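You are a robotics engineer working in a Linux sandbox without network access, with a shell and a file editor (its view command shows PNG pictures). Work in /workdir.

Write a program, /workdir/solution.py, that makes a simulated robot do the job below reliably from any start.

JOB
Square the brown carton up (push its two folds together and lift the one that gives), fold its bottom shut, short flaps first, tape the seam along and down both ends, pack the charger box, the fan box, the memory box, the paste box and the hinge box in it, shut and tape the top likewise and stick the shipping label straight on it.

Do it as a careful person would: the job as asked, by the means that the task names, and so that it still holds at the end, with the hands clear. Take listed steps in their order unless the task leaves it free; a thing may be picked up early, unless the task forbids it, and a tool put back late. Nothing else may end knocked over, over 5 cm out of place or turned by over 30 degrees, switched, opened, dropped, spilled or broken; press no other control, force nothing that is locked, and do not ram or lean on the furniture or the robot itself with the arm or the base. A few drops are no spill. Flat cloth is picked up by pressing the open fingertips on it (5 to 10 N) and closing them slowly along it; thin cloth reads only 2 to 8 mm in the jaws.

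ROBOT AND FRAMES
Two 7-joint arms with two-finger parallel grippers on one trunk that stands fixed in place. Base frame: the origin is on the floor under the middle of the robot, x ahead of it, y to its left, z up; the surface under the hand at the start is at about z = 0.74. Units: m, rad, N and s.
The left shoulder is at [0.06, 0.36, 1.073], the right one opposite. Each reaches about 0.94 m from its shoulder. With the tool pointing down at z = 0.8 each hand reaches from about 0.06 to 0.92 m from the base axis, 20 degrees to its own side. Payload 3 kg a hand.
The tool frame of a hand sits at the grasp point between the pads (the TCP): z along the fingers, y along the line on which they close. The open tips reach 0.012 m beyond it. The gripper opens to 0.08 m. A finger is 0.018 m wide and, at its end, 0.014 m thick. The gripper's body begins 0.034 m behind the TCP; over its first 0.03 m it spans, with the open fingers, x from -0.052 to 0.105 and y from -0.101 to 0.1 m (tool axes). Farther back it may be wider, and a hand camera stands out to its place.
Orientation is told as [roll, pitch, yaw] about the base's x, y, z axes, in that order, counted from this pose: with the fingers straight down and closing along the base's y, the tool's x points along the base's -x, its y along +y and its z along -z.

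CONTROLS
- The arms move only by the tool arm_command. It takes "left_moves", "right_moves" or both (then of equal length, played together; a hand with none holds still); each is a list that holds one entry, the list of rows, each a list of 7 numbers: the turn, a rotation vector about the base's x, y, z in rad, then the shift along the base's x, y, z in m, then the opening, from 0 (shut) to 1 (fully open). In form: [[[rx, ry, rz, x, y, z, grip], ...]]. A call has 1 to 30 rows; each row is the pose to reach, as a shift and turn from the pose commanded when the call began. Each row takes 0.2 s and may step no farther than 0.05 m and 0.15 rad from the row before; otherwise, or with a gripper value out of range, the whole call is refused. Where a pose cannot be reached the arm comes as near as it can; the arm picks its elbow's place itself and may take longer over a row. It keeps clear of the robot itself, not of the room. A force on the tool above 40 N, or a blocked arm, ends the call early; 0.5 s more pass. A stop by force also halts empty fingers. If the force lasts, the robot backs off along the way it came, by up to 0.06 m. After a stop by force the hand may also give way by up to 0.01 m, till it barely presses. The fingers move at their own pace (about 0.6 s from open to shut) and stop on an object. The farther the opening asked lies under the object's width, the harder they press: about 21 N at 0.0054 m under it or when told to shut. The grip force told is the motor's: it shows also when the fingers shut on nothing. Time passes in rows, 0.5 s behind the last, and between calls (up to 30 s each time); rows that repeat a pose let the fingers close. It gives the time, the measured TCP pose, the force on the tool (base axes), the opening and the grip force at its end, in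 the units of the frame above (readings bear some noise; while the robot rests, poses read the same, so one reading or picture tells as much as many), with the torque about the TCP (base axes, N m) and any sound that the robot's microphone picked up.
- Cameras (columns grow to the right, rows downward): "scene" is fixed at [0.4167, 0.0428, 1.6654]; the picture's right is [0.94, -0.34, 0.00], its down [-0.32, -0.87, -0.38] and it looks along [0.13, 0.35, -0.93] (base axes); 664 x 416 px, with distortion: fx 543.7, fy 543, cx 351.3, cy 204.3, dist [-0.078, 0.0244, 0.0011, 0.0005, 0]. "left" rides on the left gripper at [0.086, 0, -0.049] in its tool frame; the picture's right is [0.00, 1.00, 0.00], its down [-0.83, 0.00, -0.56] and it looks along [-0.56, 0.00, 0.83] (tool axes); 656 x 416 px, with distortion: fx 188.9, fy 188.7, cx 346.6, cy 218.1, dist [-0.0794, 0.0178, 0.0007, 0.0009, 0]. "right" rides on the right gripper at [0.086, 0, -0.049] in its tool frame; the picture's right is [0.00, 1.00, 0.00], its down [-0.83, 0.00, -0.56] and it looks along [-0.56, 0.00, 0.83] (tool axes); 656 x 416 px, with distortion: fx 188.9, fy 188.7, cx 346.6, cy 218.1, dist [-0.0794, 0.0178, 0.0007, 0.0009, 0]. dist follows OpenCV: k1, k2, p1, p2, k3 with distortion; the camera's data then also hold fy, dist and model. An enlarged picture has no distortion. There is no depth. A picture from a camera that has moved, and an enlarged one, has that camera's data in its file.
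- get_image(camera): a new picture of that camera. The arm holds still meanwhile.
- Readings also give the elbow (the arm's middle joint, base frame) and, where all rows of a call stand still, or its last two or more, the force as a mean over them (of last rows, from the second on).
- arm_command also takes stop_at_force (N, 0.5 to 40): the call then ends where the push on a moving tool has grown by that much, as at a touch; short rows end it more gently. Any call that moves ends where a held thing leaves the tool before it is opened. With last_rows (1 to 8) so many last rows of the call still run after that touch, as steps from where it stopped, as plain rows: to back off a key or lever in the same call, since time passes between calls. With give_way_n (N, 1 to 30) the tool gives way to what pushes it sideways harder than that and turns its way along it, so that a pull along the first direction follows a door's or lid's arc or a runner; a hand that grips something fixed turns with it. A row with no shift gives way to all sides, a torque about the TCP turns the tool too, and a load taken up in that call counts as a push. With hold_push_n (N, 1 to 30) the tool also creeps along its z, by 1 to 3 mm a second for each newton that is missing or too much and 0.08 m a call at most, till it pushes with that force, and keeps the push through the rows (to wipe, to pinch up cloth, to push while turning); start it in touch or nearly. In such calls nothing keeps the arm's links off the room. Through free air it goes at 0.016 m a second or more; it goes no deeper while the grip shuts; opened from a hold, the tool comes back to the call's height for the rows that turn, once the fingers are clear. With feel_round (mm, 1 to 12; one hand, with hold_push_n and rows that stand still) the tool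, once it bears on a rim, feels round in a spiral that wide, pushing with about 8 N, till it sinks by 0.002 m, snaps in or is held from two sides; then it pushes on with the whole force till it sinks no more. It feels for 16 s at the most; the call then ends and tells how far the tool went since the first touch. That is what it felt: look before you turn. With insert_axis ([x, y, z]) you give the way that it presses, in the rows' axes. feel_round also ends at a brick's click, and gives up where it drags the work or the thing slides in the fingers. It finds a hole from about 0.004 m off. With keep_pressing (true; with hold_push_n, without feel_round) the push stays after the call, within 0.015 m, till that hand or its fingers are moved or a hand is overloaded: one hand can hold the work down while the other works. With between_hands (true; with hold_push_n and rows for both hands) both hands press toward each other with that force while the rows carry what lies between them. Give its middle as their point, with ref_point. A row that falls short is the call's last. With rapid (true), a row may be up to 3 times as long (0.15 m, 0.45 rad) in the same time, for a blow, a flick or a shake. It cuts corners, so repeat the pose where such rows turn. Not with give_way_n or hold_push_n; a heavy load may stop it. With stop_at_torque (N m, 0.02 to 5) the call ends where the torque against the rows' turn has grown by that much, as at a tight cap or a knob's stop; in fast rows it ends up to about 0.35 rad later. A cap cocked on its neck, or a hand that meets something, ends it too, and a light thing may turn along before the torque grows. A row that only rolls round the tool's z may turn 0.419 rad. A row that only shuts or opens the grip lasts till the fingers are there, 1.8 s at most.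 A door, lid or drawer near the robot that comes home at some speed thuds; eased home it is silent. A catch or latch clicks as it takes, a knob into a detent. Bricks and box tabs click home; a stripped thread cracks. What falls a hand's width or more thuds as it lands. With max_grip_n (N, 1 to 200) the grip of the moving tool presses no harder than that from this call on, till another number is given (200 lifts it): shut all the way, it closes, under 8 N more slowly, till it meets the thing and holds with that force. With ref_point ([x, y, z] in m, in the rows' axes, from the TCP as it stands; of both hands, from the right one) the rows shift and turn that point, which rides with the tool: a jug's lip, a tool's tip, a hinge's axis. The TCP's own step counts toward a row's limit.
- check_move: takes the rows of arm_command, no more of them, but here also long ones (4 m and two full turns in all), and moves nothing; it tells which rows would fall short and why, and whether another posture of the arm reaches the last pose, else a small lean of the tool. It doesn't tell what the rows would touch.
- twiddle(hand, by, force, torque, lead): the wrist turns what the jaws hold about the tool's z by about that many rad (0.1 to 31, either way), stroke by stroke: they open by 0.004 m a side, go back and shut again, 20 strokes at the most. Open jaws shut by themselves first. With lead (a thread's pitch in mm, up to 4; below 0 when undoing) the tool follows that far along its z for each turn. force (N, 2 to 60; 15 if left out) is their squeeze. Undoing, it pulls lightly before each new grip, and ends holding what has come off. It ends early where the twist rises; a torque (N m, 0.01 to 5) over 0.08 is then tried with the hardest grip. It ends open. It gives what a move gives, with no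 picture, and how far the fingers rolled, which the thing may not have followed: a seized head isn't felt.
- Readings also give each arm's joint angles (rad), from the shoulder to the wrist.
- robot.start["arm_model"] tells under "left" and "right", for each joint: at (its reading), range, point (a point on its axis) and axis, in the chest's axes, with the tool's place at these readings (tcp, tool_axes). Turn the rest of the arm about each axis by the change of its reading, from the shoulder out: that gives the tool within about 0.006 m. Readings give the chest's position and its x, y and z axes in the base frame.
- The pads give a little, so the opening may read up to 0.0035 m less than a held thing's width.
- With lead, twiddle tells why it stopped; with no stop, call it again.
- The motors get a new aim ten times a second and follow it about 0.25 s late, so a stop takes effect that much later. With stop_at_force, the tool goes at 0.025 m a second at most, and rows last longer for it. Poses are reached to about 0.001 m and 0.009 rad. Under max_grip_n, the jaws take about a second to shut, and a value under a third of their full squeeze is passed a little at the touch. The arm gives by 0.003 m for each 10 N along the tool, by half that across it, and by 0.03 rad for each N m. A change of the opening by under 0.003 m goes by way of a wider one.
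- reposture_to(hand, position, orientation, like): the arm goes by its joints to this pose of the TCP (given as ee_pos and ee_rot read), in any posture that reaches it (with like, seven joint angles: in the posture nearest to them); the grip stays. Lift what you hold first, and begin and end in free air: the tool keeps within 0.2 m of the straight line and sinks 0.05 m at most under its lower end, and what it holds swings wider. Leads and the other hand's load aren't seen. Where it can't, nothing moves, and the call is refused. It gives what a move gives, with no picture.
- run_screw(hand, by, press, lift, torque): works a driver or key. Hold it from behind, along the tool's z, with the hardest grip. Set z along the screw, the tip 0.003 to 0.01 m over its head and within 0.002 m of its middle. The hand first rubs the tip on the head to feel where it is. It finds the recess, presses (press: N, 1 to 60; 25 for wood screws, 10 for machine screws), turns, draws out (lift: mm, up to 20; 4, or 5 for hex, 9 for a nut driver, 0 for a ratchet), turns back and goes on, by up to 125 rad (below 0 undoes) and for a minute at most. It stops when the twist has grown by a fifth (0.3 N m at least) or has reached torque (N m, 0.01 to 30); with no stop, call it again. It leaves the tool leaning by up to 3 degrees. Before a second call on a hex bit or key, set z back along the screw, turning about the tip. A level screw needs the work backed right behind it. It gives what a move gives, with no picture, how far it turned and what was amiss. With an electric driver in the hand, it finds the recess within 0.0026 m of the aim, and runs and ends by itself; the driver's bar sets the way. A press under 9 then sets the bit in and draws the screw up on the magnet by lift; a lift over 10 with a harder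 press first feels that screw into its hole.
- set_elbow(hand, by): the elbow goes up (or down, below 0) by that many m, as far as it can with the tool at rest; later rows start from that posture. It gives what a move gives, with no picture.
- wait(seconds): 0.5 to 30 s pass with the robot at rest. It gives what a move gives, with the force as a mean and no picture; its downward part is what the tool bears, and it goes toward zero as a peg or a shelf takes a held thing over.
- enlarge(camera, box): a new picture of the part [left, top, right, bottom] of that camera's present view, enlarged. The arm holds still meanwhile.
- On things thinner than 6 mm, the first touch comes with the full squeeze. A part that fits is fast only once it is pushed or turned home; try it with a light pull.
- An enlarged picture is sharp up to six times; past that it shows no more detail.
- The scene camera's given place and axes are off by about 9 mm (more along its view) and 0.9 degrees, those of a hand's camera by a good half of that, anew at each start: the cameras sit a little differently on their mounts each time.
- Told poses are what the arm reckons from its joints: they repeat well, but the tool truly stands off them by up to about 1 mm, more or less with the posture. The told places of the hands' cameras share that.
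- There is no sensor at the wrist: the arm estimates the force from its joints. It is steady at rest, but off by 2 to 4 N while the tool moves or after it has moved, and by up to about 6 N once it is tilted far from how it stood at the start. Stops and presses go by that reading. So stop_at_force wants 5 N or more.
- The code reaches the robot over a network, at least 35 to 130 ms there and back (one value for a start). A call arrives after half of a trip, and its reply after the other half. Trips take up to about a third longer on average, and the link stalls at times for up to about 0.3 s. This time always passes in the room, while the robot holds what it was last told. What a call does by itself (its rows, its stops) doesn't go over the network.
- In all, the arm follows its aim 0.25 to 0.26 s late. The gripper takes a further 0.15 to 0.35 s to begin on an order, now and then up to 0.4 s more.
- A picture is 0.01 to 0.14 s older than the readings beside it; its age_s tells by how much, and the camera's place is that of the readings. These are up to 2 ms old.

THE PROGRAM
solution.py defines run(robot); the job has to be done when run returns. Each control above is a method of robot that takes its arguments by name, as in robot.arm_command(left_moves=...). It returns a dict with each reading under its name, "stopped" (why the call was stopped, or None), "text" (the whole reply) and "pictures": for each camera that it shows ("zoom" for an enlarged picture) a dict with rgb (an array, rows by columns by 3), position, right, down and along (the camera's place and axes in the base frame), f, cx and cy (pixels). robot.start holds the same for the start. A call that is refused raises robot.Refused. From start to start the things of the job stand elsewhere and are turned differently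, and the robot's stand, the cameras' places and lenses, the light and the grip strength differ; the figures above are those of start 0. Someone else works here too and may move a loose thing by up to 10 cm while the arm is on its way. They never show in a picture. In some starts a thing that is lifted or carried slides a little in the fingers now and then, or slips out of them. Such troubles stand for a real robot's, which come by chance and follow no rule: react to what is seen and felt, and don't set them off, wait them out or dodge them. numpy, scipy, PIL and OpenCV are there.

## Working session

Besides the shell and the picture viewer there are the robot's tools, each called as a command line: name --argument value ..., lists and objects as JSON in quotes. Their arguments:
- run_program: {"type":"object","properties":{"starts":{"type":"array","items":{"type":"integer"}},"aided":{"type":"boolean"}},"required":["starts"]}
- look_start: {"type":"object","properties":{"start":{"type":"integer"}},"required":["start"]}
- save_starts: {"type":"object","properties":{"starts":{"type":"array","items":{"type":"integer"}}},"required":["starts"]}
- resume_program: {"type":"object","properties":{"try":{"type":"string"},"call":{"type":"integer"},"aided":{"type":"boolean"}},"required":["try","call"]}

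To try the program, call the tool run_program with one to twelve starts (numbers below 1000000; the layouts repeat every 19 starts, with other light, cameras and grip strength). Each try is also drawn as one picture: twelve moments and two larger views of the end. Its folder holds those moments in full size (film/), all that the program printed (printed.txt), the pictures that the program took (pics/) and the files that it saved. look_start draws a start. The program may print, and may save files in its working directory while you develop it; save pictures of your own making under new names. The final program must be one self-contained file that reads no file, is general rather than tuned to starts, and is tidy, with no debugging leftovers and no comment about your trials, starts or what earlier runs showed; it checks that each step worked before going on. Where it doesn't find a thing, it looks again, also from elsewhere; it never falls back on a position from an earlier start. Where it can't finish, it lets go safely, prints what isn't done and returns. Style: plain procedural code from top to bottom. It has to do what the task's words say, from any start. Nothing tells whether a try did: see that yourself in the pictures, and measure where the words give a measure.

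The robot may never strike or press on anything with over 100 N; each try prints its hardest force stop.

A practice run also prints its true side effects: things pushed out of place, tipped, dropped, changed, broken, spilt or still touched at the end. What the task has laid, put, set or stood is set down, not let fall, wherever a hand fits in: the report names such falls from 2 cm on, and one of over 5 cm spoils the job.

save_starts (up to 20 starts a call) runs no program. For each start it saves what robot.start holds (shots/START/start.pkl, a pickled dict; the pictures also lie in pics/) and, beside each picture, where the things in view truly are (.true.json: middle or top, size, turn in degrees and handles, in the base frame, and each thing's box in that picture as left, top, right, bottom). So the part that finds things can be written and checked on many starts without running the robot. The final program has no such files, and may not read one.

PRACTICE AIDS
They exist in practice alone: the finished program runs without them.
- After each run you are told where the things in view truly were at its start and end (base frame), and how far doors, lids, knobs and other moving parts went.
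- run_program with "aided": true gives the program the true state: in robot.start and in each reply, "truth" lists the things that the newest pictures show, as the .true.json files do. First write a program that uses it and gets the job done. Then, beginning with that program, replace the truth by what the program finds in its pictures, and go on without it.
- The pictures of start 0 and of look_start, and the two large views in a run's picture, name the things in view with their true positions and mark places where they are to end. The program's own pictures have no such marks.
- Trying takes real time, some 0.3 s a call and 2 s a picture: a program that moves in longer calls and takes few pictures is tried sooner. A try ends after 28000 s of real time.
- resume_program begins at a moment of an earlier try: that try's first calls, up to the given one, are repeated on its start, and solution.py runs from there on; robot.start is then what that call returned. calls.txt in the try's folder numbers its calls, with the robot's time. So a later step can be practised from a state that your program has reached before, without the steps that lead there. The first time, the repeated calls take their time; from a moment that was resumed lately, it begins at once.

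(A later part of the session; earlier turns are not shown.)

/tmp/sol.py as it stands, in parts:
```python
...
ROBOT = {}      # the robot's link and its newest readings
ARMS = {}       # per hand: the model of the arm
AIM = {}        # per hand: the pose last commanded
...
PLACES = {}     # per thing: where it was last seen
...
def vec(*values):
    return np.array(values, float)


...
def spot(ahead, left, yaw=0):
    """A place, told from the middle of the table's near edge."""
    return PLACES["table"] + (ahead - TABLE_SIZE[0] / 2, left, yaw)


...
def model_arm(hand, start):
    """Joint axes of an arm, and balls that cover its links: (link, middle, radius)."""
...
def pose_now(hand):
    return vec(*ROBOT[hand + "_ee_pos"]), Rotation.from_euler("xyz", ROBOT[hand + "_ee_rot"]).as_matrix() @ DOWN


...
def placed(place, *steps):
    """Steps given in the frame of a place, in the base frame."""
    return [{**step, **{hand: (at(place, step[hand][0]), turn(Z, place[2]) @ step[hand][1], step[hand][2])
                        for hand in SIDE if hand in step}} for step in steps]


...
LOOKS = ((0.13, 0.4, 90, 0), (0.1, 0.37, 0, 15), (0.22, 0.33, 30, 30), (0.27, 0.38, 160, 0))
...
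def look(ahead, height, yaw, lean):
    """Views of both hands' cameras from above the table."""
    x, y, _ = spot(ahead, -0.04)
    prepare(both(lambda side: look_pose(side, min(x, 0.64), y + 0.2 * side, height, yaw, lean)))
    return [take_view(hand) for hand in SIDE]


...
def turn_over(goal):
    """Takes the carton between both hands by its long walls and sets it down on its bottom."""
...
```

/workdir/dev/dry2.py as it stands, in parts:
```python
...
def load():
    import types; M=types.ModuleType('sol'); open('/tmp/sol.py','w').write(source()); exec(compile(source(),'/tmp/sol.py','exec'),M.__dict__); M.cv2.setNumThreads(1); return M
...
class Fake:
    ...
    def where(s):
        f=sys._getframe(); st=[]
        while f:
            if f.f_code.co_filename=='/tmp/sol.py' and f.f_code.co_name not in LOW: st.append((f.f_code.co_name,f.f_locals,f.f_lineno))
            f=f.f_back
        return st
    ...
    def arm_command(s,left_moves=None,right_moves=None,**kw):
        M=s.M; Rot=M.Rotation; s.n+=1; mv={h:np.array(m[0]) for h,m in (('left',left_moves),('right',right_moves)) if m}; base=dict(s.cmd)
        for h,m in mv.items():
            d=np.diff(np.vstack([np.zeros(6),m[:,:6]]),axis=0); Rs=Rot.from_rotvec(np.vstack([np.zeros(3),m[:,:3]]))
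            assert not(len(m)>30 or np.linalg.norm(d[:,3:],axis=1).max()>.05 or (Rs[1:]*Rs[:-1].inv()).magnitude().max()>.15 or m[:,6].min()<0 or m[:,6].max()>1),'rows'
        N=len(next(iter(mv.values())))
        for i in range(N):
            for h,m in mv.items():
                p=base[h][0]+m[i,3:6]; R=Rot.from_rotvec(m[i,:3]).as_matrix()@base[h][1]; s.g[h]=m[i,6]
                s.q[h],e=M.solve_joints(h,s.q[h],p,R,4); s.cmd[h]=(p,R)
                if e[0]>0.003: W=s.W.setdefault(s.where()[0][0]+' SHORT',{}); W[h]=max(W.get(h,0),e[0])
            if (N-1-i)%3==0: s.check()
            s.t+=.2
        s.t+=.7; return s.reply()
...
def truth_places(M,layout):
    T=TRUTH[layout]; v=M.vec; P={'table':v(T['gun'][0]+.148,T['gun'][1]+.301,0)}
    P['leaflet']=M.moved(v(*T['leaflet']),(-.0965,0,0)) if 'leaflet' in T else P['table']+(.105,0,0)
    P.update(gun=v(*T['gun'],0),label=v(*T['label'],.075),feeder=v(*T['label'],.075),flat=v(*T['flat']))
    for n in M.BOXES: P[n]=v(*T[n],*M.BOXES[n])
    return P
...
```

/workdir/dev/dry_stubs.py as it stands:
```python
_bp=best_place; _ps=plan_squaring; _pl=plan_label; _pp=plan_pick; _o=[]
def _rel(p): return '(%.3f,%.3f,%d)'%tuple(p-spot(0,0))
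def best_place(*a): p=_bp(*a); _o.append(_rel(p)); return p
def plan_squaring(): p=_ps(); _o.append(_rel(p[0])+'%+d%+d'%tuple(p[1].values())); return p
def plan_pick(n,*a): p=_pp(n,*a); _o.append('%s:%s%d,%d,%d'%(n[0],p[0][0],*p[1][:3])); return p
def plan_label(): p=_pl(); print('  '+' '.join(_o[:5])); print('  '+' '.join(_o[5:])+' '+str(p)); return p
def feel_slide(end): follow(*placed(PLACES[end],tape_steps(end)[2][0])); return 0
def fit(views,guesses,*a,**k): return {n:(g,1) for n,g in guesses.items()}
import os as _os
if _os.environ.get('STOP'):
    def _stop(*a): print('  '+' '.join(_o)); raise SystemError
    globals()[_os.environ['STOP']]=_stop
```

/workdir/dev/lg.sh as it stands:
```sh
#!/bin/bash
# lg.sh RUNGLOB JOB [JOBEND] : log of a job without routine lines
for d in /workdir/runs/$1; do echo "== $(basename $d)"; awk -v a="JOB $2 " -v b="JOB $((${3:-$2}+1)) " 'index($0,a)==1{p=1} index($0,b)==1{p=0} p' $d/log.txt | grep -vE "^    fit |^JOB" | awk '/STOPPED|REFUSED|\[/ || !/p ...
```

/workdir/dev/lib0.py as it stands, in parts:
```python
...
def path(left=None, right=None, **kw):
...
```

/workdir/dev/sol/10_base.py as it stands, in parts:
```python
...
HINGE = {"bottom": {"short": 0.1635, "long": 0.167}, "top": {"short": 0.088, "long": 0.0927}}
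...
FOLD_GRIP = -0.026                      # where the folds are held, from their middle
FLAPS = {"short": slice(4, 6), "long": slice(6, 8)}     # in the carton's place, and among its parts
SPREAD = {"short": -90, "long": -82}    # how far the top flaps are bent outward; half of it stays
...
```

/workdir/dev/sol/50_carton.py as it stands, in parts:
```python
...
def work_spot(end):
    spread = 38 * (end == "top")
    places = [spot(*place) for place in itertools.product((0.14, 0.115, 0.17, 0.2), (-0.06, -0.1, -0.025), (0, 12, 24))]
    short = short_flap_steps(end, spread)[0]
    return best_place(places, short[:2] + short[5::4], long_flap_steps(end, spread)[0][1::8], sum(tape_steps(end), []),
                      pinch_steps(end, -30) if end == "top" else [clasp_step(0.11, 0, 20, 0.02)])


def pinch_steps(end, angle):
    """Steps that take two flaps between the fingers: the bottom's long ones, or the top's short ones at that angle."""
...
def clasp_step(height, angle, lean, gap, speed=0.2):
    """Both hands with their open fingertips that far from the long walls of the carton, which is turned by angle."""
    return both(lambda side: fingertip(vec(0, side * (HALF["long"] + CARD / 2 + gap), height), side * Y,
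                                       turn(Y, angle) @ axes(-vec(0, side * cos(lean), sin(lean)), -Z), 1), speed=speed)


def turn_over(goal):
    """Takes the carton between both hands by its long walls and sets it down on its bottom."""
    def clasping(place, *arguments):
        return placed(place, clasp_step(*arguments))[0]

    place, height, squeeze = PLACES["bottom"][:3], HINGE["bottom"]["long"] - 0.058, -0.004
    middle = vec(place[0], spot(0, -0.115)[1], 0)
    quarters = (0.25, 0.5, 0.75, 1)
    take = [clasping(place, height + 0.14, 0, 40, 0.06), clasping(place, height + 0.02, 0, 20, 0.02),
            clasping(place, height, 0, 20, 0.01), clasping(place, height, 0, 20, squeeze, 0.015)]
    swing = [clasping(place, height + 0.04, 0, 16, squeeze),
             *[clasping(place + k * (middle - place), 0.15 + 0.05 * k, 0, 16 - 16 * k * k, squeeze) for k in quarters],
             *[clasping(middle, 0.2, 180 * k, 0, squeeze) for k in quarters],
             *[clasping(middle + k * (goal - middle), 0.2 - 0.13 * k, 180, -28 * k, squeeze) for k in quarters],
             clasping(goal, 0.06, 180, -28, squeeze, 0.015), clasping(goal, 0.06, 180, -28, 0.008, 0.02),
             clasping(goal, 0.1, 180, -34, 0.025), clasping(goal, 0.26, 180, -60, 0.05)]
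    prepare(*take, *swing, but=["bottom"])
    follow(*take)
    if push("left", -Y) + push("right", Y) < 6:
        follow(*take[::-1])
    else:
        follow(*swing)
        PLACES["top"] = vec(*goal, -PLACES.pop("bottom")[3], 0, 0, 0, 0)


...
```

```bash
cd /workdir && cat > /tmp/to.py <<'E'
import sys; sys.path.insert(0,'/workdir/dev')
import dry2, numpy as np
L=int(sys.argv[1]); M=dry2.load(); R=dry2.Fake(M,L,True)
M.ROBOT.update(R.start,link=R,sounds='')
for h in M.SIDE: M.model_arm(h,R.start); M.AIM[h]=(*M.pose_now(h),1.)
M.PLACES.update(dry2.truth_places(M,L)); del M.PLACES['flat']
M.PLACES['bottom']=M.vec(*M.spot(*eval(sys.argv[2])),0,90,90,90,90)
M.take_view=lambda *a:None
M.look(*M.LOOKS[0])
print(M.PLACES['table'], M.ARMS['left']['range'])
f=M.follow
def follow(*steps,**k):
    for s in steps:
        f(s,**k); print(np.round(M.AIM['left'][0],3), R.q['left'][0], R.q['right'][0], R.W.get('turn_over SHORT'))
M.follow=follow
M.turn_over(M.spot(*eval(sys.argv[3])))
E
python3 /tmp/to.py 5 "(.14,-.025,24)" "(.12,-.055,0)"
```

```text
[0.6  0.19 0.  ] [[-2.86  2.86]
 [-1.73  1.73]
 [-2.86  2.86]
 [ 0.1   3.04]
 [-2.86  2.86]
 [-0.58  3.12]
 [-3.65  2.08]]
[0.33 0.3  1.  ] [ 2.21  1.18 -2.48  3.04  1.4   1.68 -2.19] [ 0.77  0.11 -0.21  2.24  1.12  1.03 -2.17] {'left': np.float64(0.05333667046008508)}
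[0.33 0.3  1.  ] [ 2.2   1.19 -2.48  3.04  1.4   1.68 -2.19] [ 0.77  0.11 -0.21  2.24  1.12  1.03 -2.17] {'left': np.float64(0.05333667046008508)}
[0.34 0.27 0.87] [ 1.66  0.13 -1.88  3.03  1.72  1.32 -2.96] [ 0.69  0.49 -0.14  2.16  1.55  1.26 -2.61] {'left': np.float64(0.07436985348193349)}
[0.35 0.26 0.85] [ 1.61 -0.26 -1.89  2.98  1.66  0.97 -3.09] [ 0.69  0.54 -0.13  2.14  1.58  1.24 -2.64] {'left': np.float64(0.07436985348193349)}
[0.35 0.25 0.85] [ 1.66 -0.29 -1.89  2.97  1.72  0.93 -3.1 ] [ 0.71  0.54 -0.11  2.13  1.6   1.23 -2.64] {'left': np.float64(0.07436985348193349)}
[0.35 0.25 0.89] [ 1.04 -0.23 -1.28  3.02  1.67  1.04 -2.98] [ 0.69  0.47 -0.11  2.16  1.6   1.29 -2.61] {'left': np.float64(0.07436985348193349)}
[0.36 0.23 0.91] [ 1.08 -0.23 -1.24  2.98  1.61  1.06 -2.91] [ 0.67  0.37 -0.12  2.3   1.69  1.26 -2.65] {'left': np.float64(0.07436985348193349)}
[0.37 0.21 0.92] [ 1.18 -0.14 -1.29  2.91  1.58  1.21 -2.87] [ 0.65  0.29 -0.12  2.42  1.79  1.28 -2.7 ] {'left': np.float64(0.07436985348193349)}
[0.38 0.18 0.93] [ 1.29  0.16 -1.33  2.83  1.64  1.58 -2.86] [ 0.61  0.23 -0.13  2.53  1.89  1.34 -2.77] {'left': np.float64(0.07436985348193349)}
[0.39 0.16 0.94] [ 1.14  0.35 -1.14  2.74  1.68  1.87 -2.87] [ 0.57  0.2  -0.14  2.64  2.    1.47 -2.86] {'left': np.float64(0.07436985348193349)}
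[0.39 0.16 0.94] [ 1.12  0.34 -1.13  2.74  1.67  1.86 -2.08] [ 0.55  0.2  -0.11  2.64  2.    1.46 -2.07] {'left': np.float64(0.07436985348193349)}
[0.39 0.16 0.94] [ 1.11  0.33 -1.11  2.74  1.67  1.85 -1.3 ] [ 0.52  0.2  -0.09  2.64  1.99  1.46 -1.29] {'left': np.float64(0.07436985348193349)}
[0.39 0.16 0.94] [ 1.09  0.32 -1.1   2.74  1.66  1.84 -0.51] [ 0.5   0.2  -0.07  2.64  1.99  1.46 -0.5 ] {'left': np.float64(0.07436985348193349)}
[0.39 0.16 0.94] [ 1.08  0.31 -1.08  2.73  1.66  1.83  0.27] [ 0.47  0.2  -0.04  2.64  1.99  1.45  0.28] {'left': np.float64(0.07436985348193349)}
[0.39 0.18 0.91] [ 1.09  0.36 -1.1   2.74  1.63  1.76  0.24] [ 0.52  0.23 -0.02  2.61  2.03  1.31  0.27] {'left': np.float64(0.07436985348193349)}
[0.38 0.19 0.88] [ 1.1   0.42 -1.1   2.74  1.63  1.69  0.22] [0.57 0.28 0.01 2.57 2.07 1.17 0.26] {'left': np.float64(0.07436985348193349)}
[0.38 0.21 0.85] [ 1.11  0.48 -1.09  2.75  1.64  1.61  0.19] [0.63 0.33 0.04 2.52 2.11 1.03 0.26] {'left': np.float64(0.07436985348193349)}
[0.37 0.23 0.82] [ 1.12  0.55 -1.06  2.74  1.68  1.54  0.16] [0.68 0.4  0.06 2.45 2.16 0.88 0.26] {'left': np.float64(0.07436985348193349)}
[0.37 0.23 0.81] [ 1.09  0.59 -1.02  2.73  1.7   1.57  0.14] [0.68 0.43 0.06 2.44 2.17 0.89 0.24] {'left': np.float64(0.07436985348193349)}
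[0.37 0.24 0.81] [ 1.06  0.61 -1.03  2.73  1.67  1.59  0.13] [0.67 0.42 0.04 2.46 2.15 0.91 0.24] {'left': np.float64(0.07436985348193349)}
[0.37 0.25 0.85] [ 1.33  0.4  -1.36  2.8   1.51  1.37  0.26] [0.69 0.25 0.05 2.52 2.05 0.76 0.39] {'left': np.float64(0.07436985348193349)}
[0.37 0.28 1.01] [ 2.2   0.99 -2.29  2.81  1.13  1.57  0.83] [ 0.68 -0.26  0.13  2.62  0.83  0.53  1.71] {'left': np.float64(0.07436985348193349)}
```

```bash
cd /workdir && cat dev/ed.py; python3 - <<'E'
import sys; sys.path.insert(0,'dev')
def sub(f,a,b):
    s=open(f).read(); assert s.count(a)==1,(f,a,s.count(a)); open(f,'w').write(s.replace(a,b))
f='dev/sol/50_carton.py'
sub(f,"""pinch_steps(end, -30) if end == "top" else [clasp_step(0.11, 0, 20, 0.02)])""","""pinch_steps(end, -30) if end == "top" else clasp_approach())""")
sub(f,'''def turn_over(goal):''','''def clasp_approach():
    return [clasp_step(CLASP_HEIGHT + lift, 0, lean, gap)
            for lift, lean, gap in ((0.14, 55, 0.04), (0.08, 38, 0.03), (0.02, 20, 0.02), (0, 20, 0.01))]


def turn_over(goal):''')
sub(f,'''    place, height, squeeze = PLACES["bottom"][:3], HINGE["bottom"]["long"] - 0.058, -0.004
''','''    place, squeeze = PLACES["bottom"][:3], -0.004
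''')
sub(f,'''    take = [clasping(place, height + 0.14, 0, 40, 0.06), clasping(place, height + 0.02, 0, 20, 0.02),
            clasping(place, height, 0, 20, 0.01), clasping(place, height, 0, 20, squeeze, 0.015)]
    swing = [clasping(place, height + 0.04, 0, 16, squeeze),''','''    take = placed(place, *clasp_approach()) + [clasping(place, CLASP_HEIGHT, 0, 20, squeeze, 0.015)]
    swing = [clasping(place, CLASP_HEIGHT + 0.04, 0, 16, squeeze),''')
sub('dev/sol/10_base.py','''FLAPS = {''','''CLASP_HEIGHT = 0.109                    # where the walls are held to turn the carton over
FLAPS = {''')
sub('dev/dry2.py',"s.where()[0][0]+' SHORT'","'<'.join(x[0] for x in s.where()[:2])+str(s.where()[0][1].get('end',''))+' SHORT'")
E
time HIDE=look,~,put_in python3 dev/dry2.py 5,12,16,17 | grep -vE "(take|lay)_gun:: r.hand/gun -[78]$" | cut -c1-170
```

```text
import glob
def sub(a,b,n=1):
    fs=[f for f in sorted(glob.glob('/workdir/dev/sol/*.py')) if a in open(f).read()]
    assert len(fs)==1,(fs,a[:80]); s=open(fs[0]).read(); assert n==0 or s.count(a)==n,(s.count(a),a[:80]); open(fs[0],'w').write(s.replace(a,b))
def func(name,text):
    """replace top-level function name by text ('' deletes)"""
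    import re
    for f in sorted(glob.glob('/workdir/dev/sol/*.py')):
        s=open(f).read(); m=re.search(r'^def %s\(.*?(?=\n\n\n|\n\Z)'%name,s,re.S|re.M)
        if m:
            t=text.strip('\n'); open(f,'w').write(s[:m.start()]+t+s[m.end():] if t else s[:m.start()].rstrip('\n')+s[m.end():]); return
    raise KeyError(name)
== 5: 294 calls, 707 s sim, cpu 51
  stand_up:: l.q4 29 r.hand/gun -4
  take_gun:: r.q7 9 r.hand/gun -7
  turn_over:: r.hand/gun 3
  push_flaps:top: l.q4 44
  pick:mem: l.hand/top 4
  (0.110,-0.040,0)-1+1 (0.200,-0.025,24) (0.120,-0.055,0) (0.120,-0.030,90) m:l150,32,0
  p:l225,-4,0 c:l195,8,0 f:l180,8,0 h:l180,8,0 (0.200,-0.025,24) ('right', 50, 40, 1)
== 12: 294 calls, 707 s sim, cpu 51
  stand_up:: l.q4 50
  turn_over:: l.q4 55
  (0.080,-0.080,-12)-1+1 (0.140,-0.025,24) (0.100,-0.055,0) (0.120,-0.030,90) m:l210,44,0
  p:l180,8,0 c:l345,8,0 f:l90,8,0 h:r0,-4,0 (0.170,-0.060,24) ('right', 40, 40, 1)
== 16: 294 calls, 710 s sim, cpu 50
  stand_up:: l.q4 53
  turn_over:: l.q4 55
  take_label:: l.q4 67
  (0.080,-0.040,-12)-1+1 (0.140,-0.025,24) (0.100,-0.030,0) (0.120,-0.030,90) m:l165,20,0
  p:l180,-4,0 c:l180,8,0 f:l75,8,0 h:r180,8,0 (0.170,-0.060,24) ('left', 40, 40, 1)
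== 17: 294 calls, 707 s sim, cpu 52
  push_flaps<fold_shutbottom SHORT: left 7
  (0.050,-0.040,0)+1+1 (0.115,-0.100,0) (0.085,-0.055,0) (0.085,-0.030,90) m:l180,-4,0
  p:l0,-4,0 c:l210,20,0 f:l0,8,0 h:r210,20,-10 (0.115,-0.060,12) ('left', 40, 40, 1)
real	1m43.524s
user	3m20.431s
sys	0m2.998s
```

```bash
cd /workdir && python3 dev/build.py
```

```text
1660 lines
```

run_program --starts '[5,12,17,9]' --aided true

```text
start 5: the program ran to its end; ended at 992 s after 485 calls; force stops 0; side effects: none; picture: runs/047_start5/film.png
truly, at the start (base frame, m): brown carton middle [0.365, 0.233, 0.742], turned -77.0 degrees; charger box middle [0.582, 0.419, 0.755], turned 109.0 degrees; brown carton inside top [0.326, 0.224, 0.818], turned -77.0 degrees; fan box middle [0.623, 0.301, 0.751], turned 170.0 degrees; memory box middle [0.551, 0.234, 0.749], turned -85.0 degrees; paste box middle [0.651, 0.159, 0.752], turned 90.0 degrees; hinge box middle [0.64, 0.059, 0.752], turned 50.0 degrees; shipping label middle [0.411, 0.455, 0.815], turned -92.0 degrees; brown carton back top flap middle [0.479, 0.105, 0.751], turned to 0.0 degrees (shut 90.0, open 0.0); red tape gun middle [0.452, -0.111, 0.769], turned 10.0 degrees; brown carton right wall middle [0.405, 0.052, 0.744], turned to 2.0 degrees (shut 90.0, open 0.0); brown carton back wall middle [0.398, 0.086, 0.751], turned to 178.0 degrees (shut 90.0, open 0.0); label feeder middle [0.437, 0.454, 0.777], turned -92.0 degrees; brown carton right bottom flap middle [0.327, 0.034, 0.744], turned to -0.0 degrees (shut 90.0, open 0.0); brown carton back bottom flap middle [0.316, 0.068, 0.751], turned to 0.0 degrees (shut 90.0, open 0.0); brown carton front top flap middle [0.446, 0.251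, 0.742], turned to 0.0 degrees (shut 90.0, open 0.0)
truly, at the end (base frame, m): brown carton middle [0.431, 0.2, 0.787], turned 24.0 degrees; shipping label middle [0.45, 0.163, 0.835], turned -66.0 degrees; brown carton left top flap middle [0.396, 0.1, 0.829], turned to 90.0 degrees (shut 90.0, open 0.0); brown carton back top flap middle [0.48, 0.095, 0.833], turned to 90.3 degrees (shut 90.0, open 0.0); brown carton front top flap middle [0.447, 0.165, 0.833], turned to 90.3 degrees (shut 90.0, open 0.0); brown carton left wall middle [0.361, 0.084, 0.787], turned to 89.2 degrees (shut 90.0, open 0.0); label feeder middle [0.437, 0.454, 0.777], turned -92.0 degrees; brown carton back wall middle [0.495, 0.06, 0.787], turned to 90.8 degrees (shut 90.0, open 0.0); red tape gun middle [0.455, -0.113, 0.769], turned 9.0 degrees; brown carton right top flap middle [0.531, 0.159, 0.829], turned to 90.0 degrees (shut 90.0, open 0.0); brown carton right wall middle [0.566, 0.175, 0.787], turned to 89.2 degrees (shut 90.0, open 0.0)
truly, parts that move: brown carton back top flap turns from 90 (shut) to 0 (open) degrees: 0 at the start, -81.8 to 90.3 on the way, 90.3 at the end; brown carton right wall turns from 90 (shut) to 0 (open) degrees: 2 at the start, 2 to 135 on the way, 89.2 at the end; brown carton back wall turns from 90 (shut) to 0 (open) degrees: 178 at the start, 45 to 178 on the way, 90.8 at the end; brown carton right bottom flap turns from 90 (shut) to 0 (open) degrees: -0 at the start, -0 to 148.3 on the way, 89.7 at the end; brown carton back bottom flap turns from 90 (shut) to 0 (open) degrees: 0 at the start, -0.6 to 90.3 on the way, 90 at the end; brown carton front top flap turns from 90 (shut) to 0 (open) degrees: 0 at the start, -81.1 to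 90.3 on the way, 90.3 at the end; brown carton left wall turns from 90 (shut) to 0 (open) degrees: 2 at the start, 2 to 135 on the way, 89.2 at the end; brown carton left top flap turns from 90 (shut) to 0 (open) degrees: 0 at the start, -90.8 to 139 on the way, 90 at the end
Trouble in taping the bottom: right hand out of reach, approached as far as the arm can row 1 (row 1: joint 4 at its end (1 is at the shoulder); short by 0.024 m and 0.0 rad).
Trouble in packing the memory box: the fingers meet something at the memory box.
Trouble in packing the memory box: the fingers meet something at the memory box.
Trouble in packing the paste box: the paste box has moved.
The carton is packed, taped and labelled.

start 12: the program ran to its end; ended at 996 s after 518 calls; force stops 1, the hardest at 40 N; side effects: px label is still touched; picture: runs/047_start12/film.png
truly, at the start (base frame, m): brown carton middle [0.43, 0.241, 0.742], turned -92.0 degrees; charger box middle [0.645, 0.482, 0.755], turned -15.0 degrees; brown carton inside top [0.39, 0.243, 0.818], turned -92.0 degrees; fan box middle [0.632, 0.368, 0.751], turned -165.0 degrees; memory box middle [0.61, 0.126, 0.749], turned 101.0 degrees; paste box middle [0.637, 0.253, 0.752], turned 35.0 degrees; hinge box middle [0.709, 0.04, 0.752], turned 34.0 degrees; shipping label middle [0.426, 0.458, 0.815], turned -84.0 degrees; brown carton back top flap middle [0.508, 0.088, 0.751], turned to 0.0 degrees (shut 90.0, open 0.0); red tape gun middle [0.502, -0.111, 0.769], turned 10.0 degrees; brown carton back wall middle [0.424, 0.091, 0.751], turned to 178.0 degrees (shut 90.0, open 0.0); brown carton back bottom flap middle [0.34, 0.095, 0.751], turned to 0.0 degrees (shut 90.0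, open 0.0); label feeder middle [0.452, 0.461, 0.777], turned -84.0 degrees; brown carton front top flap middle [0.513, 0.238, 0.742], turned to 0.0 degrees (shut 90.0, open 0.0); brown carton left top flap middle [0.511, 0.273, 0.748], turned to 0.0 degrees (shut 90.0, open 0.0); brown carton left wall middle [0.431, 0.276, 0.748], turned to 2.0 degrees (shut 90.0, open 0.0)
truly, at the end (base frame, m): brown carton middle [0.437, 0.203, 0.787], turned 23.0 degrees; shipping label middle [0.57, -0.001, 1.069], turned 160.0 degrees; brown carton back top flap middle [0.484, 0.098, 0.833], turned to 90.3 degrees (shut 90.0, open 0.0); brown carton right top flap middle [0.535, 0.162, 0.829], turned to 90.0 degrees (shut 90.0, open 0.0); brown carton back wall middle [0.499, 0.063, 0.787], turned to 90.8 degrees (shut 90.0, open 0.0); red tape gun middle [0.505, -0.113, 0.769], turned 9.0 degrees; brown carton front top flap middle [0.452, 0.168, 0.833], turned to 90.3 degrees (shut 90.0, open 0.0); brown carton left top flap middle [0.4, 0.104, 0.829], turned to 90.0 degrees (shut 90.0, open 0.0); label feeder middle [0.451, 0.461, 0.777], turned -83.0 degrees; brown carton right wall middle [0.57, 0.177, 0.787], turned to 89.2 degrees (shut 90.0, open 0.0); brown carton left wall middle [0.365, 0.089, 0.787], turned to 89.2 degrees (shut 90.0, open 0.0); red plug middle [0.528, -0.261, 0.745], turned -90.0 degrees; carton leaflet middle [0.866, 0.232, 0.873], turned -90.0 degrees
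truly, parts that move: brown carton back top flap turns from 90 (shut) to 0 (open) degrees: 0 at the start, -80.8 to 90.3 on the way, 90.3 at the end; brown carton back wall turns from 90 (shut) to 0 (open) degrees: 178 at the start, 45 to 178 on the way, 90.8 at the end; brown carton back bottom flap turns from 90 (shut) to 0 (open) degrees: 0 at the start, -0.2 to 90.3 on the way, 90 at the end; brown carton front top flap turns from 90 (shut) to 0 (open) degrees: 0 at the start, -81.1 to 90.3 on the way, 90.3 at the end; brown carton left top flap turns from 90 (shut) to 0 (open) degrees: 0 at the start, -90.5 to 138.8 on the way, 90 at the end; brown carton left wall turns from 90 (shut) to 0 (open) degrees: 2 at the start, 2 to 135 on the way, 89.2 at the end; brown carton left bottom flap turns from 90 (shut) to 0 (open) degrees: 0 at the start, 0 to 148 on the way, 89.7 at the end; brown carton front bottom flap turns from 90 (shut) to 0 (open) degrees: 0 at the start, -0.4 to 90.3 on the way, 90 at the end
Trouble in turning the carton over: stopped in row 9 (right hand): the force on the tool passed its limit at 40 N (the readings are from after the stop); the commanded pose is now the measured one.
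Trouble in sticking the label on: the label is not to be seen.
Trouble in sticking the label on: the label is not to be seen.
Trouble in sticking the label on: the label is not to be seen.
Trouble in sticking the label on: the label is not to be seen.
Not done: sticking the label on.

start 17: the program ran to its end; ended at 856 s after 394 calls; force stops 0; side effects: none; picture: runs/047_start17/film.png
truly, at the start (base frame, m): brown carton middle [0.627, 0.22, 0.742], turned -87.0 degrees; charger box middle [0.768, 0.398, 0.755], turned 93.0 degrees; brown carton inside top [0.587, 0.218, 0.818], turned -87.0 degrees; fan box middle [0.803, 0.243, 0.751], turned -81.0 degrees; memory box middle [0.815, 0.129, 0.749], turned 178.0 degrees; paste box middle [0.813, 0.059, 0.752], turned -15.0 degrees; hinge box middle [0.827, -0.002, 0.752], turned 1.0 degrees; shipping label middle [0.596, 0.428, 0.815], turned -90.0 degrees; brown carton back bottom flap middle [0.55, 0.066, 0.751], turned to 0.0 degrees (shut 90.0, open 0.0); label feeder middle [0.622, 0.428, 0.777], turned -90.0 degrees; red tape gun middle [0.652, -0.161, 0.769], turned 10.0 degrees; brown carton back wall middle [0.634, 0.07, 0.751], turned to 178.0 degrees (shut 90.0, open 0.0); brown carton left bottom flap middle [0.546, 0.251, 0.748], turned to 0.0 degrees (shut 90.0, open 0.0); brown carton left wall middle [0.625, 0.255, 0.748], turned to 2.0 degrees (shut 90.0, open 0.0); brown carton front bottom flap middle [0.543, 0.216, 0.742], turned to 0.0 degrees (shut 90.0, open 0.0); brown carton back top flap middle [0.717, 0.074, 0.751], turned to 0.0 degrees (shut 90.0, open 0.0)
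truly, at the end (base frame, m): brown carton middle [0.549, 0.163, 0.787], turned 12.0 degrees; shipping label middle [0.561, 0.125, 0.835], turned -78.0 degrees; brown carton back top flap middle [0.573, 0.05, 0.833], turned to 90.3 degrees (shut 90.0, open 0.0); brown carton front top flap middle [0.557, 0.126, 0.833], turned to 90.3 degrees (shut 90.0, open 0.0); brown carton left top flap middle [0.493, 0.073, 0.829], turned to 90.0 degrees (shut 90.0, open 0.0); brown carton back wall middle [0.581, 0.013, 0.787], turned to 90.4 degrees (shut 90.0, open 0.0); brown carton right top flap middle [0.637, 0.103, 0.829], turned to 90.0 degrees (shut 90.0, open 0.0); label feeder middle [0.622, 0.428, 0.777], turned -90.0 degrees; red tape gun middle [0.652, -0.16, 0.769], turned 10.0 degrees; brown carton left wall middle [0.455, 0.065, 0.787], turned to 89.6 degrees (shut 90.0, open 0.0); brown carton right wall middle [0.674, 0.111, 0.787], turned to 89.6 degrees (shut 90.0, open 0.0)
truly, parts that move: brown carton back bottom flap turns from 90 (shut) to 0 (open) degrees: 0 at the start, -0.3 to 90.4 on the way, 90 at the end; brown carton back wall turns from 90 (shut) to 0 (open) degrees: 178 at the start, 45 to 178 on the way, 90.4 at the end; brown carton left bottom flap turns from 90 (shut) to 0 (open) degrees: 0 at the start, 0 to 142.7 on the way, 89.7 at the end; brown carton left wall turns from 90 (shut) to 0 (open) degrees: 2 at the start, 2 to 135 on the way, 89.6 at the end; brown carton front bottom flap turns from 90 (shut) to 0 (open) degrees: 0 at the start, -0.2 to 90.3 on the way, 90 at the end; brown carton back top flap turns from 90 (shut) to 0 (open) degrees: 0 at the start, -80.6 to 90.3 on the way, 90.3 at the end; brown carton left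 top flap turns from 90 (shut) to 0 (open) degrees: 0 at the start, -90 to 138.9 on the way, 90 at the end; brown carton front top flap turns from 90 (shut) to 0 (open) degrees: 0 at the start, -81 to 90.3 on the way, 90.3 at the end
Trouble in packing the charger box: stopped in row 7 (left hand): the held thing left the tool; the commanded pose is now the measured one.
The carton is packed, taped and labelled.

start 9: the program ran to its end; ended at 862 s after 396 calls; force stops 0; side effects: none; picture: runs/047_start9/film.png
truly, at the start (base frame, m): charger box middle [0.69, 0.435, 0.755], turned -115.0 degrees; brown carton inside top [0.484, 0.294, 0.818], turned -102.0 degrees; fan box middle [0.716, 0.255, 0.751], turned -127.0 degrees; memory box middle [0.684, 0.166, 0.749], turned 9.0 degrees; paste box middle [0.692, 0.085, 0.752], turned -24.0 degrees; hinge box middle [0.741, 0.016, 0.752], turned 1.0 degrees; shipping label middle [0.541, 0.493, 0.815], turned -96.0 degrees; label feeder middle [0.566, 0.491, 0.777], turned -96.0 degrees; brown carton back wall middle [0.492, 0.139, 0.751], turned to 178.0 degrees (shut 90.0, open 0.0); brown carton left bottom flap middle [0.452, 0.337, 0.748], turned to 0.0 degrees (shut 90.0, open 0.0); brown carton back top flap middle [0.574, 0.121, 0.751], turned to 0.0 degrees (shut 90.0, open 0.0); brown carton back bottom flap middle [0.41, 0.156, 0.751], turned to 0.0 degrees (shut 90.0, open 0.0); brown carton left wall middle [0.53, 0.32, 0.748], turned to 2.0 degrees (shut 90.0, open 0.0); brown carton front bottom flap middle [0.441, 0.303, 0.742], turned to 0.0 degrees (shut 90.0, open 0.0); red tape gun middle [0.552, -0.111, 0.769], turned 10.0 degrees; brown carton left top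 flap middle [0.609, 0.303, 0.748], turned to 0.0 degrees (shut 90.0, open 0.0)
truly, at the end (base frame, m): brown carton middle [0.454, 0.207, 0.787], turned 23.0 degrees; shipping label middle [0.48, 0.175, 0.835], turned -67.0 degrees; brown carton back top flap middle [0.501, 0.101, 0.833], turned to 90.3 degrees (shut 90.0, open 0.0); brown carton left top flap middle [0.417, 0.107, 0.829], turned to 90.0 degrees (shut 90.0, open 0.0); brown carton front top flap middle [0.469, 0.172, 0.833], turned to 90.3 degrees (shut 90.0, open 0.0); brown carton back wall middle [0.516, 0.066, 0.787], turned to 90.5 degrees (shut 90.0, open 0.0); brown carton right top flap middle [0.553, 0.166, 0.829], turned to 90.0 degrees (shut 90.0, open 0.0); brown carton left wall middle [0.382, 0.092, 0.787], turned to 89.5 degrees (shut 90.0, open 0.0); red tape gun middle [0.556, -0.108, 0.769], turned 10.0 degrees; label feeder middle [0.566, 0.491, 0.777], turned -96.0 degrees; brown carton right wall middle [0.588, 0.181, 0.787], turned to 89.5 degrees (shut 90.0, open 0.0)
truly, parts that move: brown carton back wall turns from 90 (shut) to 0 (open) degrees: 178 at the start, 45 to 178 on the way, 90.5 at the end; brown carton left bottom flap turns from 90 (shut) to 0 (open) degrees: 0 at the start, 0 to 141.2 on the way, 89.7 at the end; brown carton back top flap turns from 90 (shut) to 0 (open) degrees: 0 at the start, -80.6 to 90.3 on the way, 90.3 at the end; brown carton back bottom flap turns from 90 (shut) to 0 (open) degrees: 0 at the start, -0.4 to 90.4 on the way, 90 at the end; brown carton left wall turns from 90 (shut) to 0 (open) degrees: 2 at the start, 2 to 135 on the way, 89.5 at the end; brown carton front bottom flap turns from 90 (shut) to 0 (open) degrees: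 0 at the start, -0.3 to 90.3 on the way, 90 at the end; brown carton left top flap turns from 90 (shut) to 0 (open) degrees: 0 at the start, -90 to 147.8 on the way, 90 at the end; brown carton front top flap turns from 90 (shut) to 0 (open) degrees: 0 at the start, -81.5 to 90.3 on the way, 90.3 at the end
Trouble in packing the fan box: stopped in row 7 (left hand): the held thing left the tool; the commanded pose is now the measured one.
The carton is packed, taped and labelled.
```

```bash
cd /workdir && W=170 dev/lg.sh '047_start5' 3 | head -70
```

```text
== 047_start5
    locate True bottom (0.4687,0.1677,25.1,1.1,83.1,82.6,53.9,54.2) ERR(0,-3) 0.1 bbf=53 bw=91 fbf=53 ftf=1 lbf=89 lw=89 rbf=90 rw=89 
    locate True gun (0.4519,-0.1125,9.8,0.0) ERR(0,-1) -0.2 (old)  
#82 t221 rp tape_shut:8 r q(0.4,-0.5,0.2,2.8,-0.1,0.6,0.5) dq0.00
#83 t223 rp tape_shut:8 l q(0.4,-0.5,-0.0,2.6,0.0,1.0,-2.3) dq0.03
#85 t226 mv take_gun:2 |r e(1,0,0) F(2,1,-1) o48.0
#87 t227 mv take_gun:6 |r F(1,0,2) o48.0
#88 t229 mv take_gun:7 |r F(1,1,-1) o48.0
#89 t230 mv take_gun:8 |r F(1,1,0) o21.8
#90 t234 mv take_gun:11 |r F(1,2,-4) o21.8
#91 t241 mv run_tape:4 |l e(1,-1,5) F(1,2,15) o43.3 |r e(1,-1,3) F(0,2,-2) o21.8
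#92 t242 mv run_tape:4 |l e(0,-1,5) F(1,1,15) o43.3 |r e(12,7,58) F(1,1,-2) o21.8 [right hand out of reach, approached as far as the arm can: row 1 (row 1: joint 4 at its
#93 t246 mv tape_shut:15 |l e(-1,1,-5) F(2,1,0) o44.0 |r e(-2,-1,-1) F(0,2,-3) o21.8
#94 t252 mv lay_gun:3 |r e(-1,-1,-1) F(1,0,-5) o21.8
#95 t255 mv lay_gun:4 |r e(-1,-1,0) F(3,2,2) o21.8
#96 t257 mv lay_gun:5 |r e(-2,-1,1) F(1,1,0) o47.9
#97 t260 mv lay_gun:7 |r e(-1,-1,-1) F(1,1,-1) o47.9
TROUBLE follow<follow<run_tape right hand out of reach, approached as far as the arm can row 1 (row 1: joint 4 at its end (1 is at the shoulder); short by 0.024 m and 0.0
#101 t262 wait let_go:2 |l e(-1,1,-5) F(2,1,-2) o44.0 |r e(-2,-1,-1) F(2,3,-1) o47.9
#102 t263 mv let_go:8 |l F(2,1,-2) o60.0
#103 t264 mv let_go:9 |l F(1,0,-2) o60.0
#104 t265 mv let_go:8 |r F(1,2,0) o63.8
#105 t267 mv let_go:9 |r F(2,1,-1) o63.8
    locate True bottom (0.4682,0.1685,25.3,1.4,83.1,81.9,54.3,54.2) ERR(-1,-3) 0.3 bbf=53 bw=92 fbf=53 ftf=1 lbf=89 lw=88 rbf=90 rw=88 
    locate True gun (0.4523,-0.1143,9.3,0.0) ERR(-1,-1) 0.3  
#111 t279 rp tape_shut:8 r q(0.4,-0.5,0.2,2.8,-0.1,0.6,0.5) dq0.01
#112 t280 rp tape_shut:8 l q(0.4,-0.5,-0.0,2.6,0.0,1.0,-2.3) dq0.03
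#114 t283 mv take_gun:2 |r F(0,0,4) o47.9
#116 t285 mv take_gun:6 |r F(2,1,0) o47.9
#117 t287 mv take_gun:7 |r F(2,2,-1) o47.9
#118 t288 mv take_gun:8 |r F(2,0,0) o21.8
#119 t292 mv take_gun:11 |r F(0,1,-4) o21.8
#120 t300 mv run_tape:4 |l e(0,-1,5) F(2,1,12) o43.3 |r e(0,1,0) F(0,3,-3) o21.8
#121 t301 mv run_tape:4 |l e(0,-1,5) F(1,0,12) o43.3 |r F(2,-1,-2) o21.8
#122 t303 mv stick_on_wall:6 |r e(0,1,0) F(2,2,-4) o22.0 [heard: rip]
#123 t305 mv stick_on_wall:6 |r F(0,2,-2) o22.0 [heard: rip]
#124 t308 mv run_tape:6 |r e(0,0,-1) F(0,2,-2) o21.8
#125 t310 mv feel_slide:5 |r e(0,0,5) F(0,1,9) o21.8 [heard: rip]
#126 t311 mv run_tape:11 |r e(0,0,5) F(2,2,10) o21.8 [heard: rip]
#127 t318 mv run_tape:11 |l F(1,1,0) o44.0 |r e(1,0,3) F(2,1,9) o21.8 [heard: rip, rip, rip]
#128 t324 mv run_tape:11 |l e(-1,0,0) F(0,0,0) o60.0 |r e(1,0,2) F(1,0,4) o22.0 [heard: rip, rip]
#129 t328 mv run_tape:11 |l e(1,-1,5) F(-2,-1,10) o59.9 |r e(-1,0,0) F(2,0,-3) o21.8
#130 t329 mv stick_on_wall:6 |r F(0,-1,-1) o21.8 [heard: rip]
#131 t331 mv stick_on_wall:6 |r F(-1,0,0) o21.8 [heard: rip]
#132 t334 mv run_tape:15 |r e(0,1,0) F(0,0,-1) o21.8 [heard: snap]
#133 t336 mv tape_shut:15 |l e(0,0,1) F(-1,0,-2) o60.0 |r e(0,0,1) F(0,-1,-2) o21.8
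#134 t341 mv lay_gun:3 |r F(3,2,-3) o21.8
#135 t344 mv lay_gun:4 |r e(0,0,1) F(2,0,-3) o21.8 STOPPED stopped in row 9 (right hand): the force on the tool changed by as much as was asked; the commanded pose now li
#136 t346 mv lay_gun:5 |r F(1,0,0) o47.9
#137 t349 mv lay_gun:7 |r e(1,1,0) F(1,0,0) o47.9
    locate True bottom (0.4687,0.1685,25.4,1.3,81.3,80.3,78.2,79.2) ERR(-1,-3) 0.4 bbf=90 bw=92 fbf=90 ftf=1 lbf=90 lw=88 rbf=90 rw=88 
    shows bottom 0.15 
    shows bottom 0.10 
    END 3 bbf=90 bw=92 fbf=90 lbf=90 lw=88 rbf=90 rw=88
```

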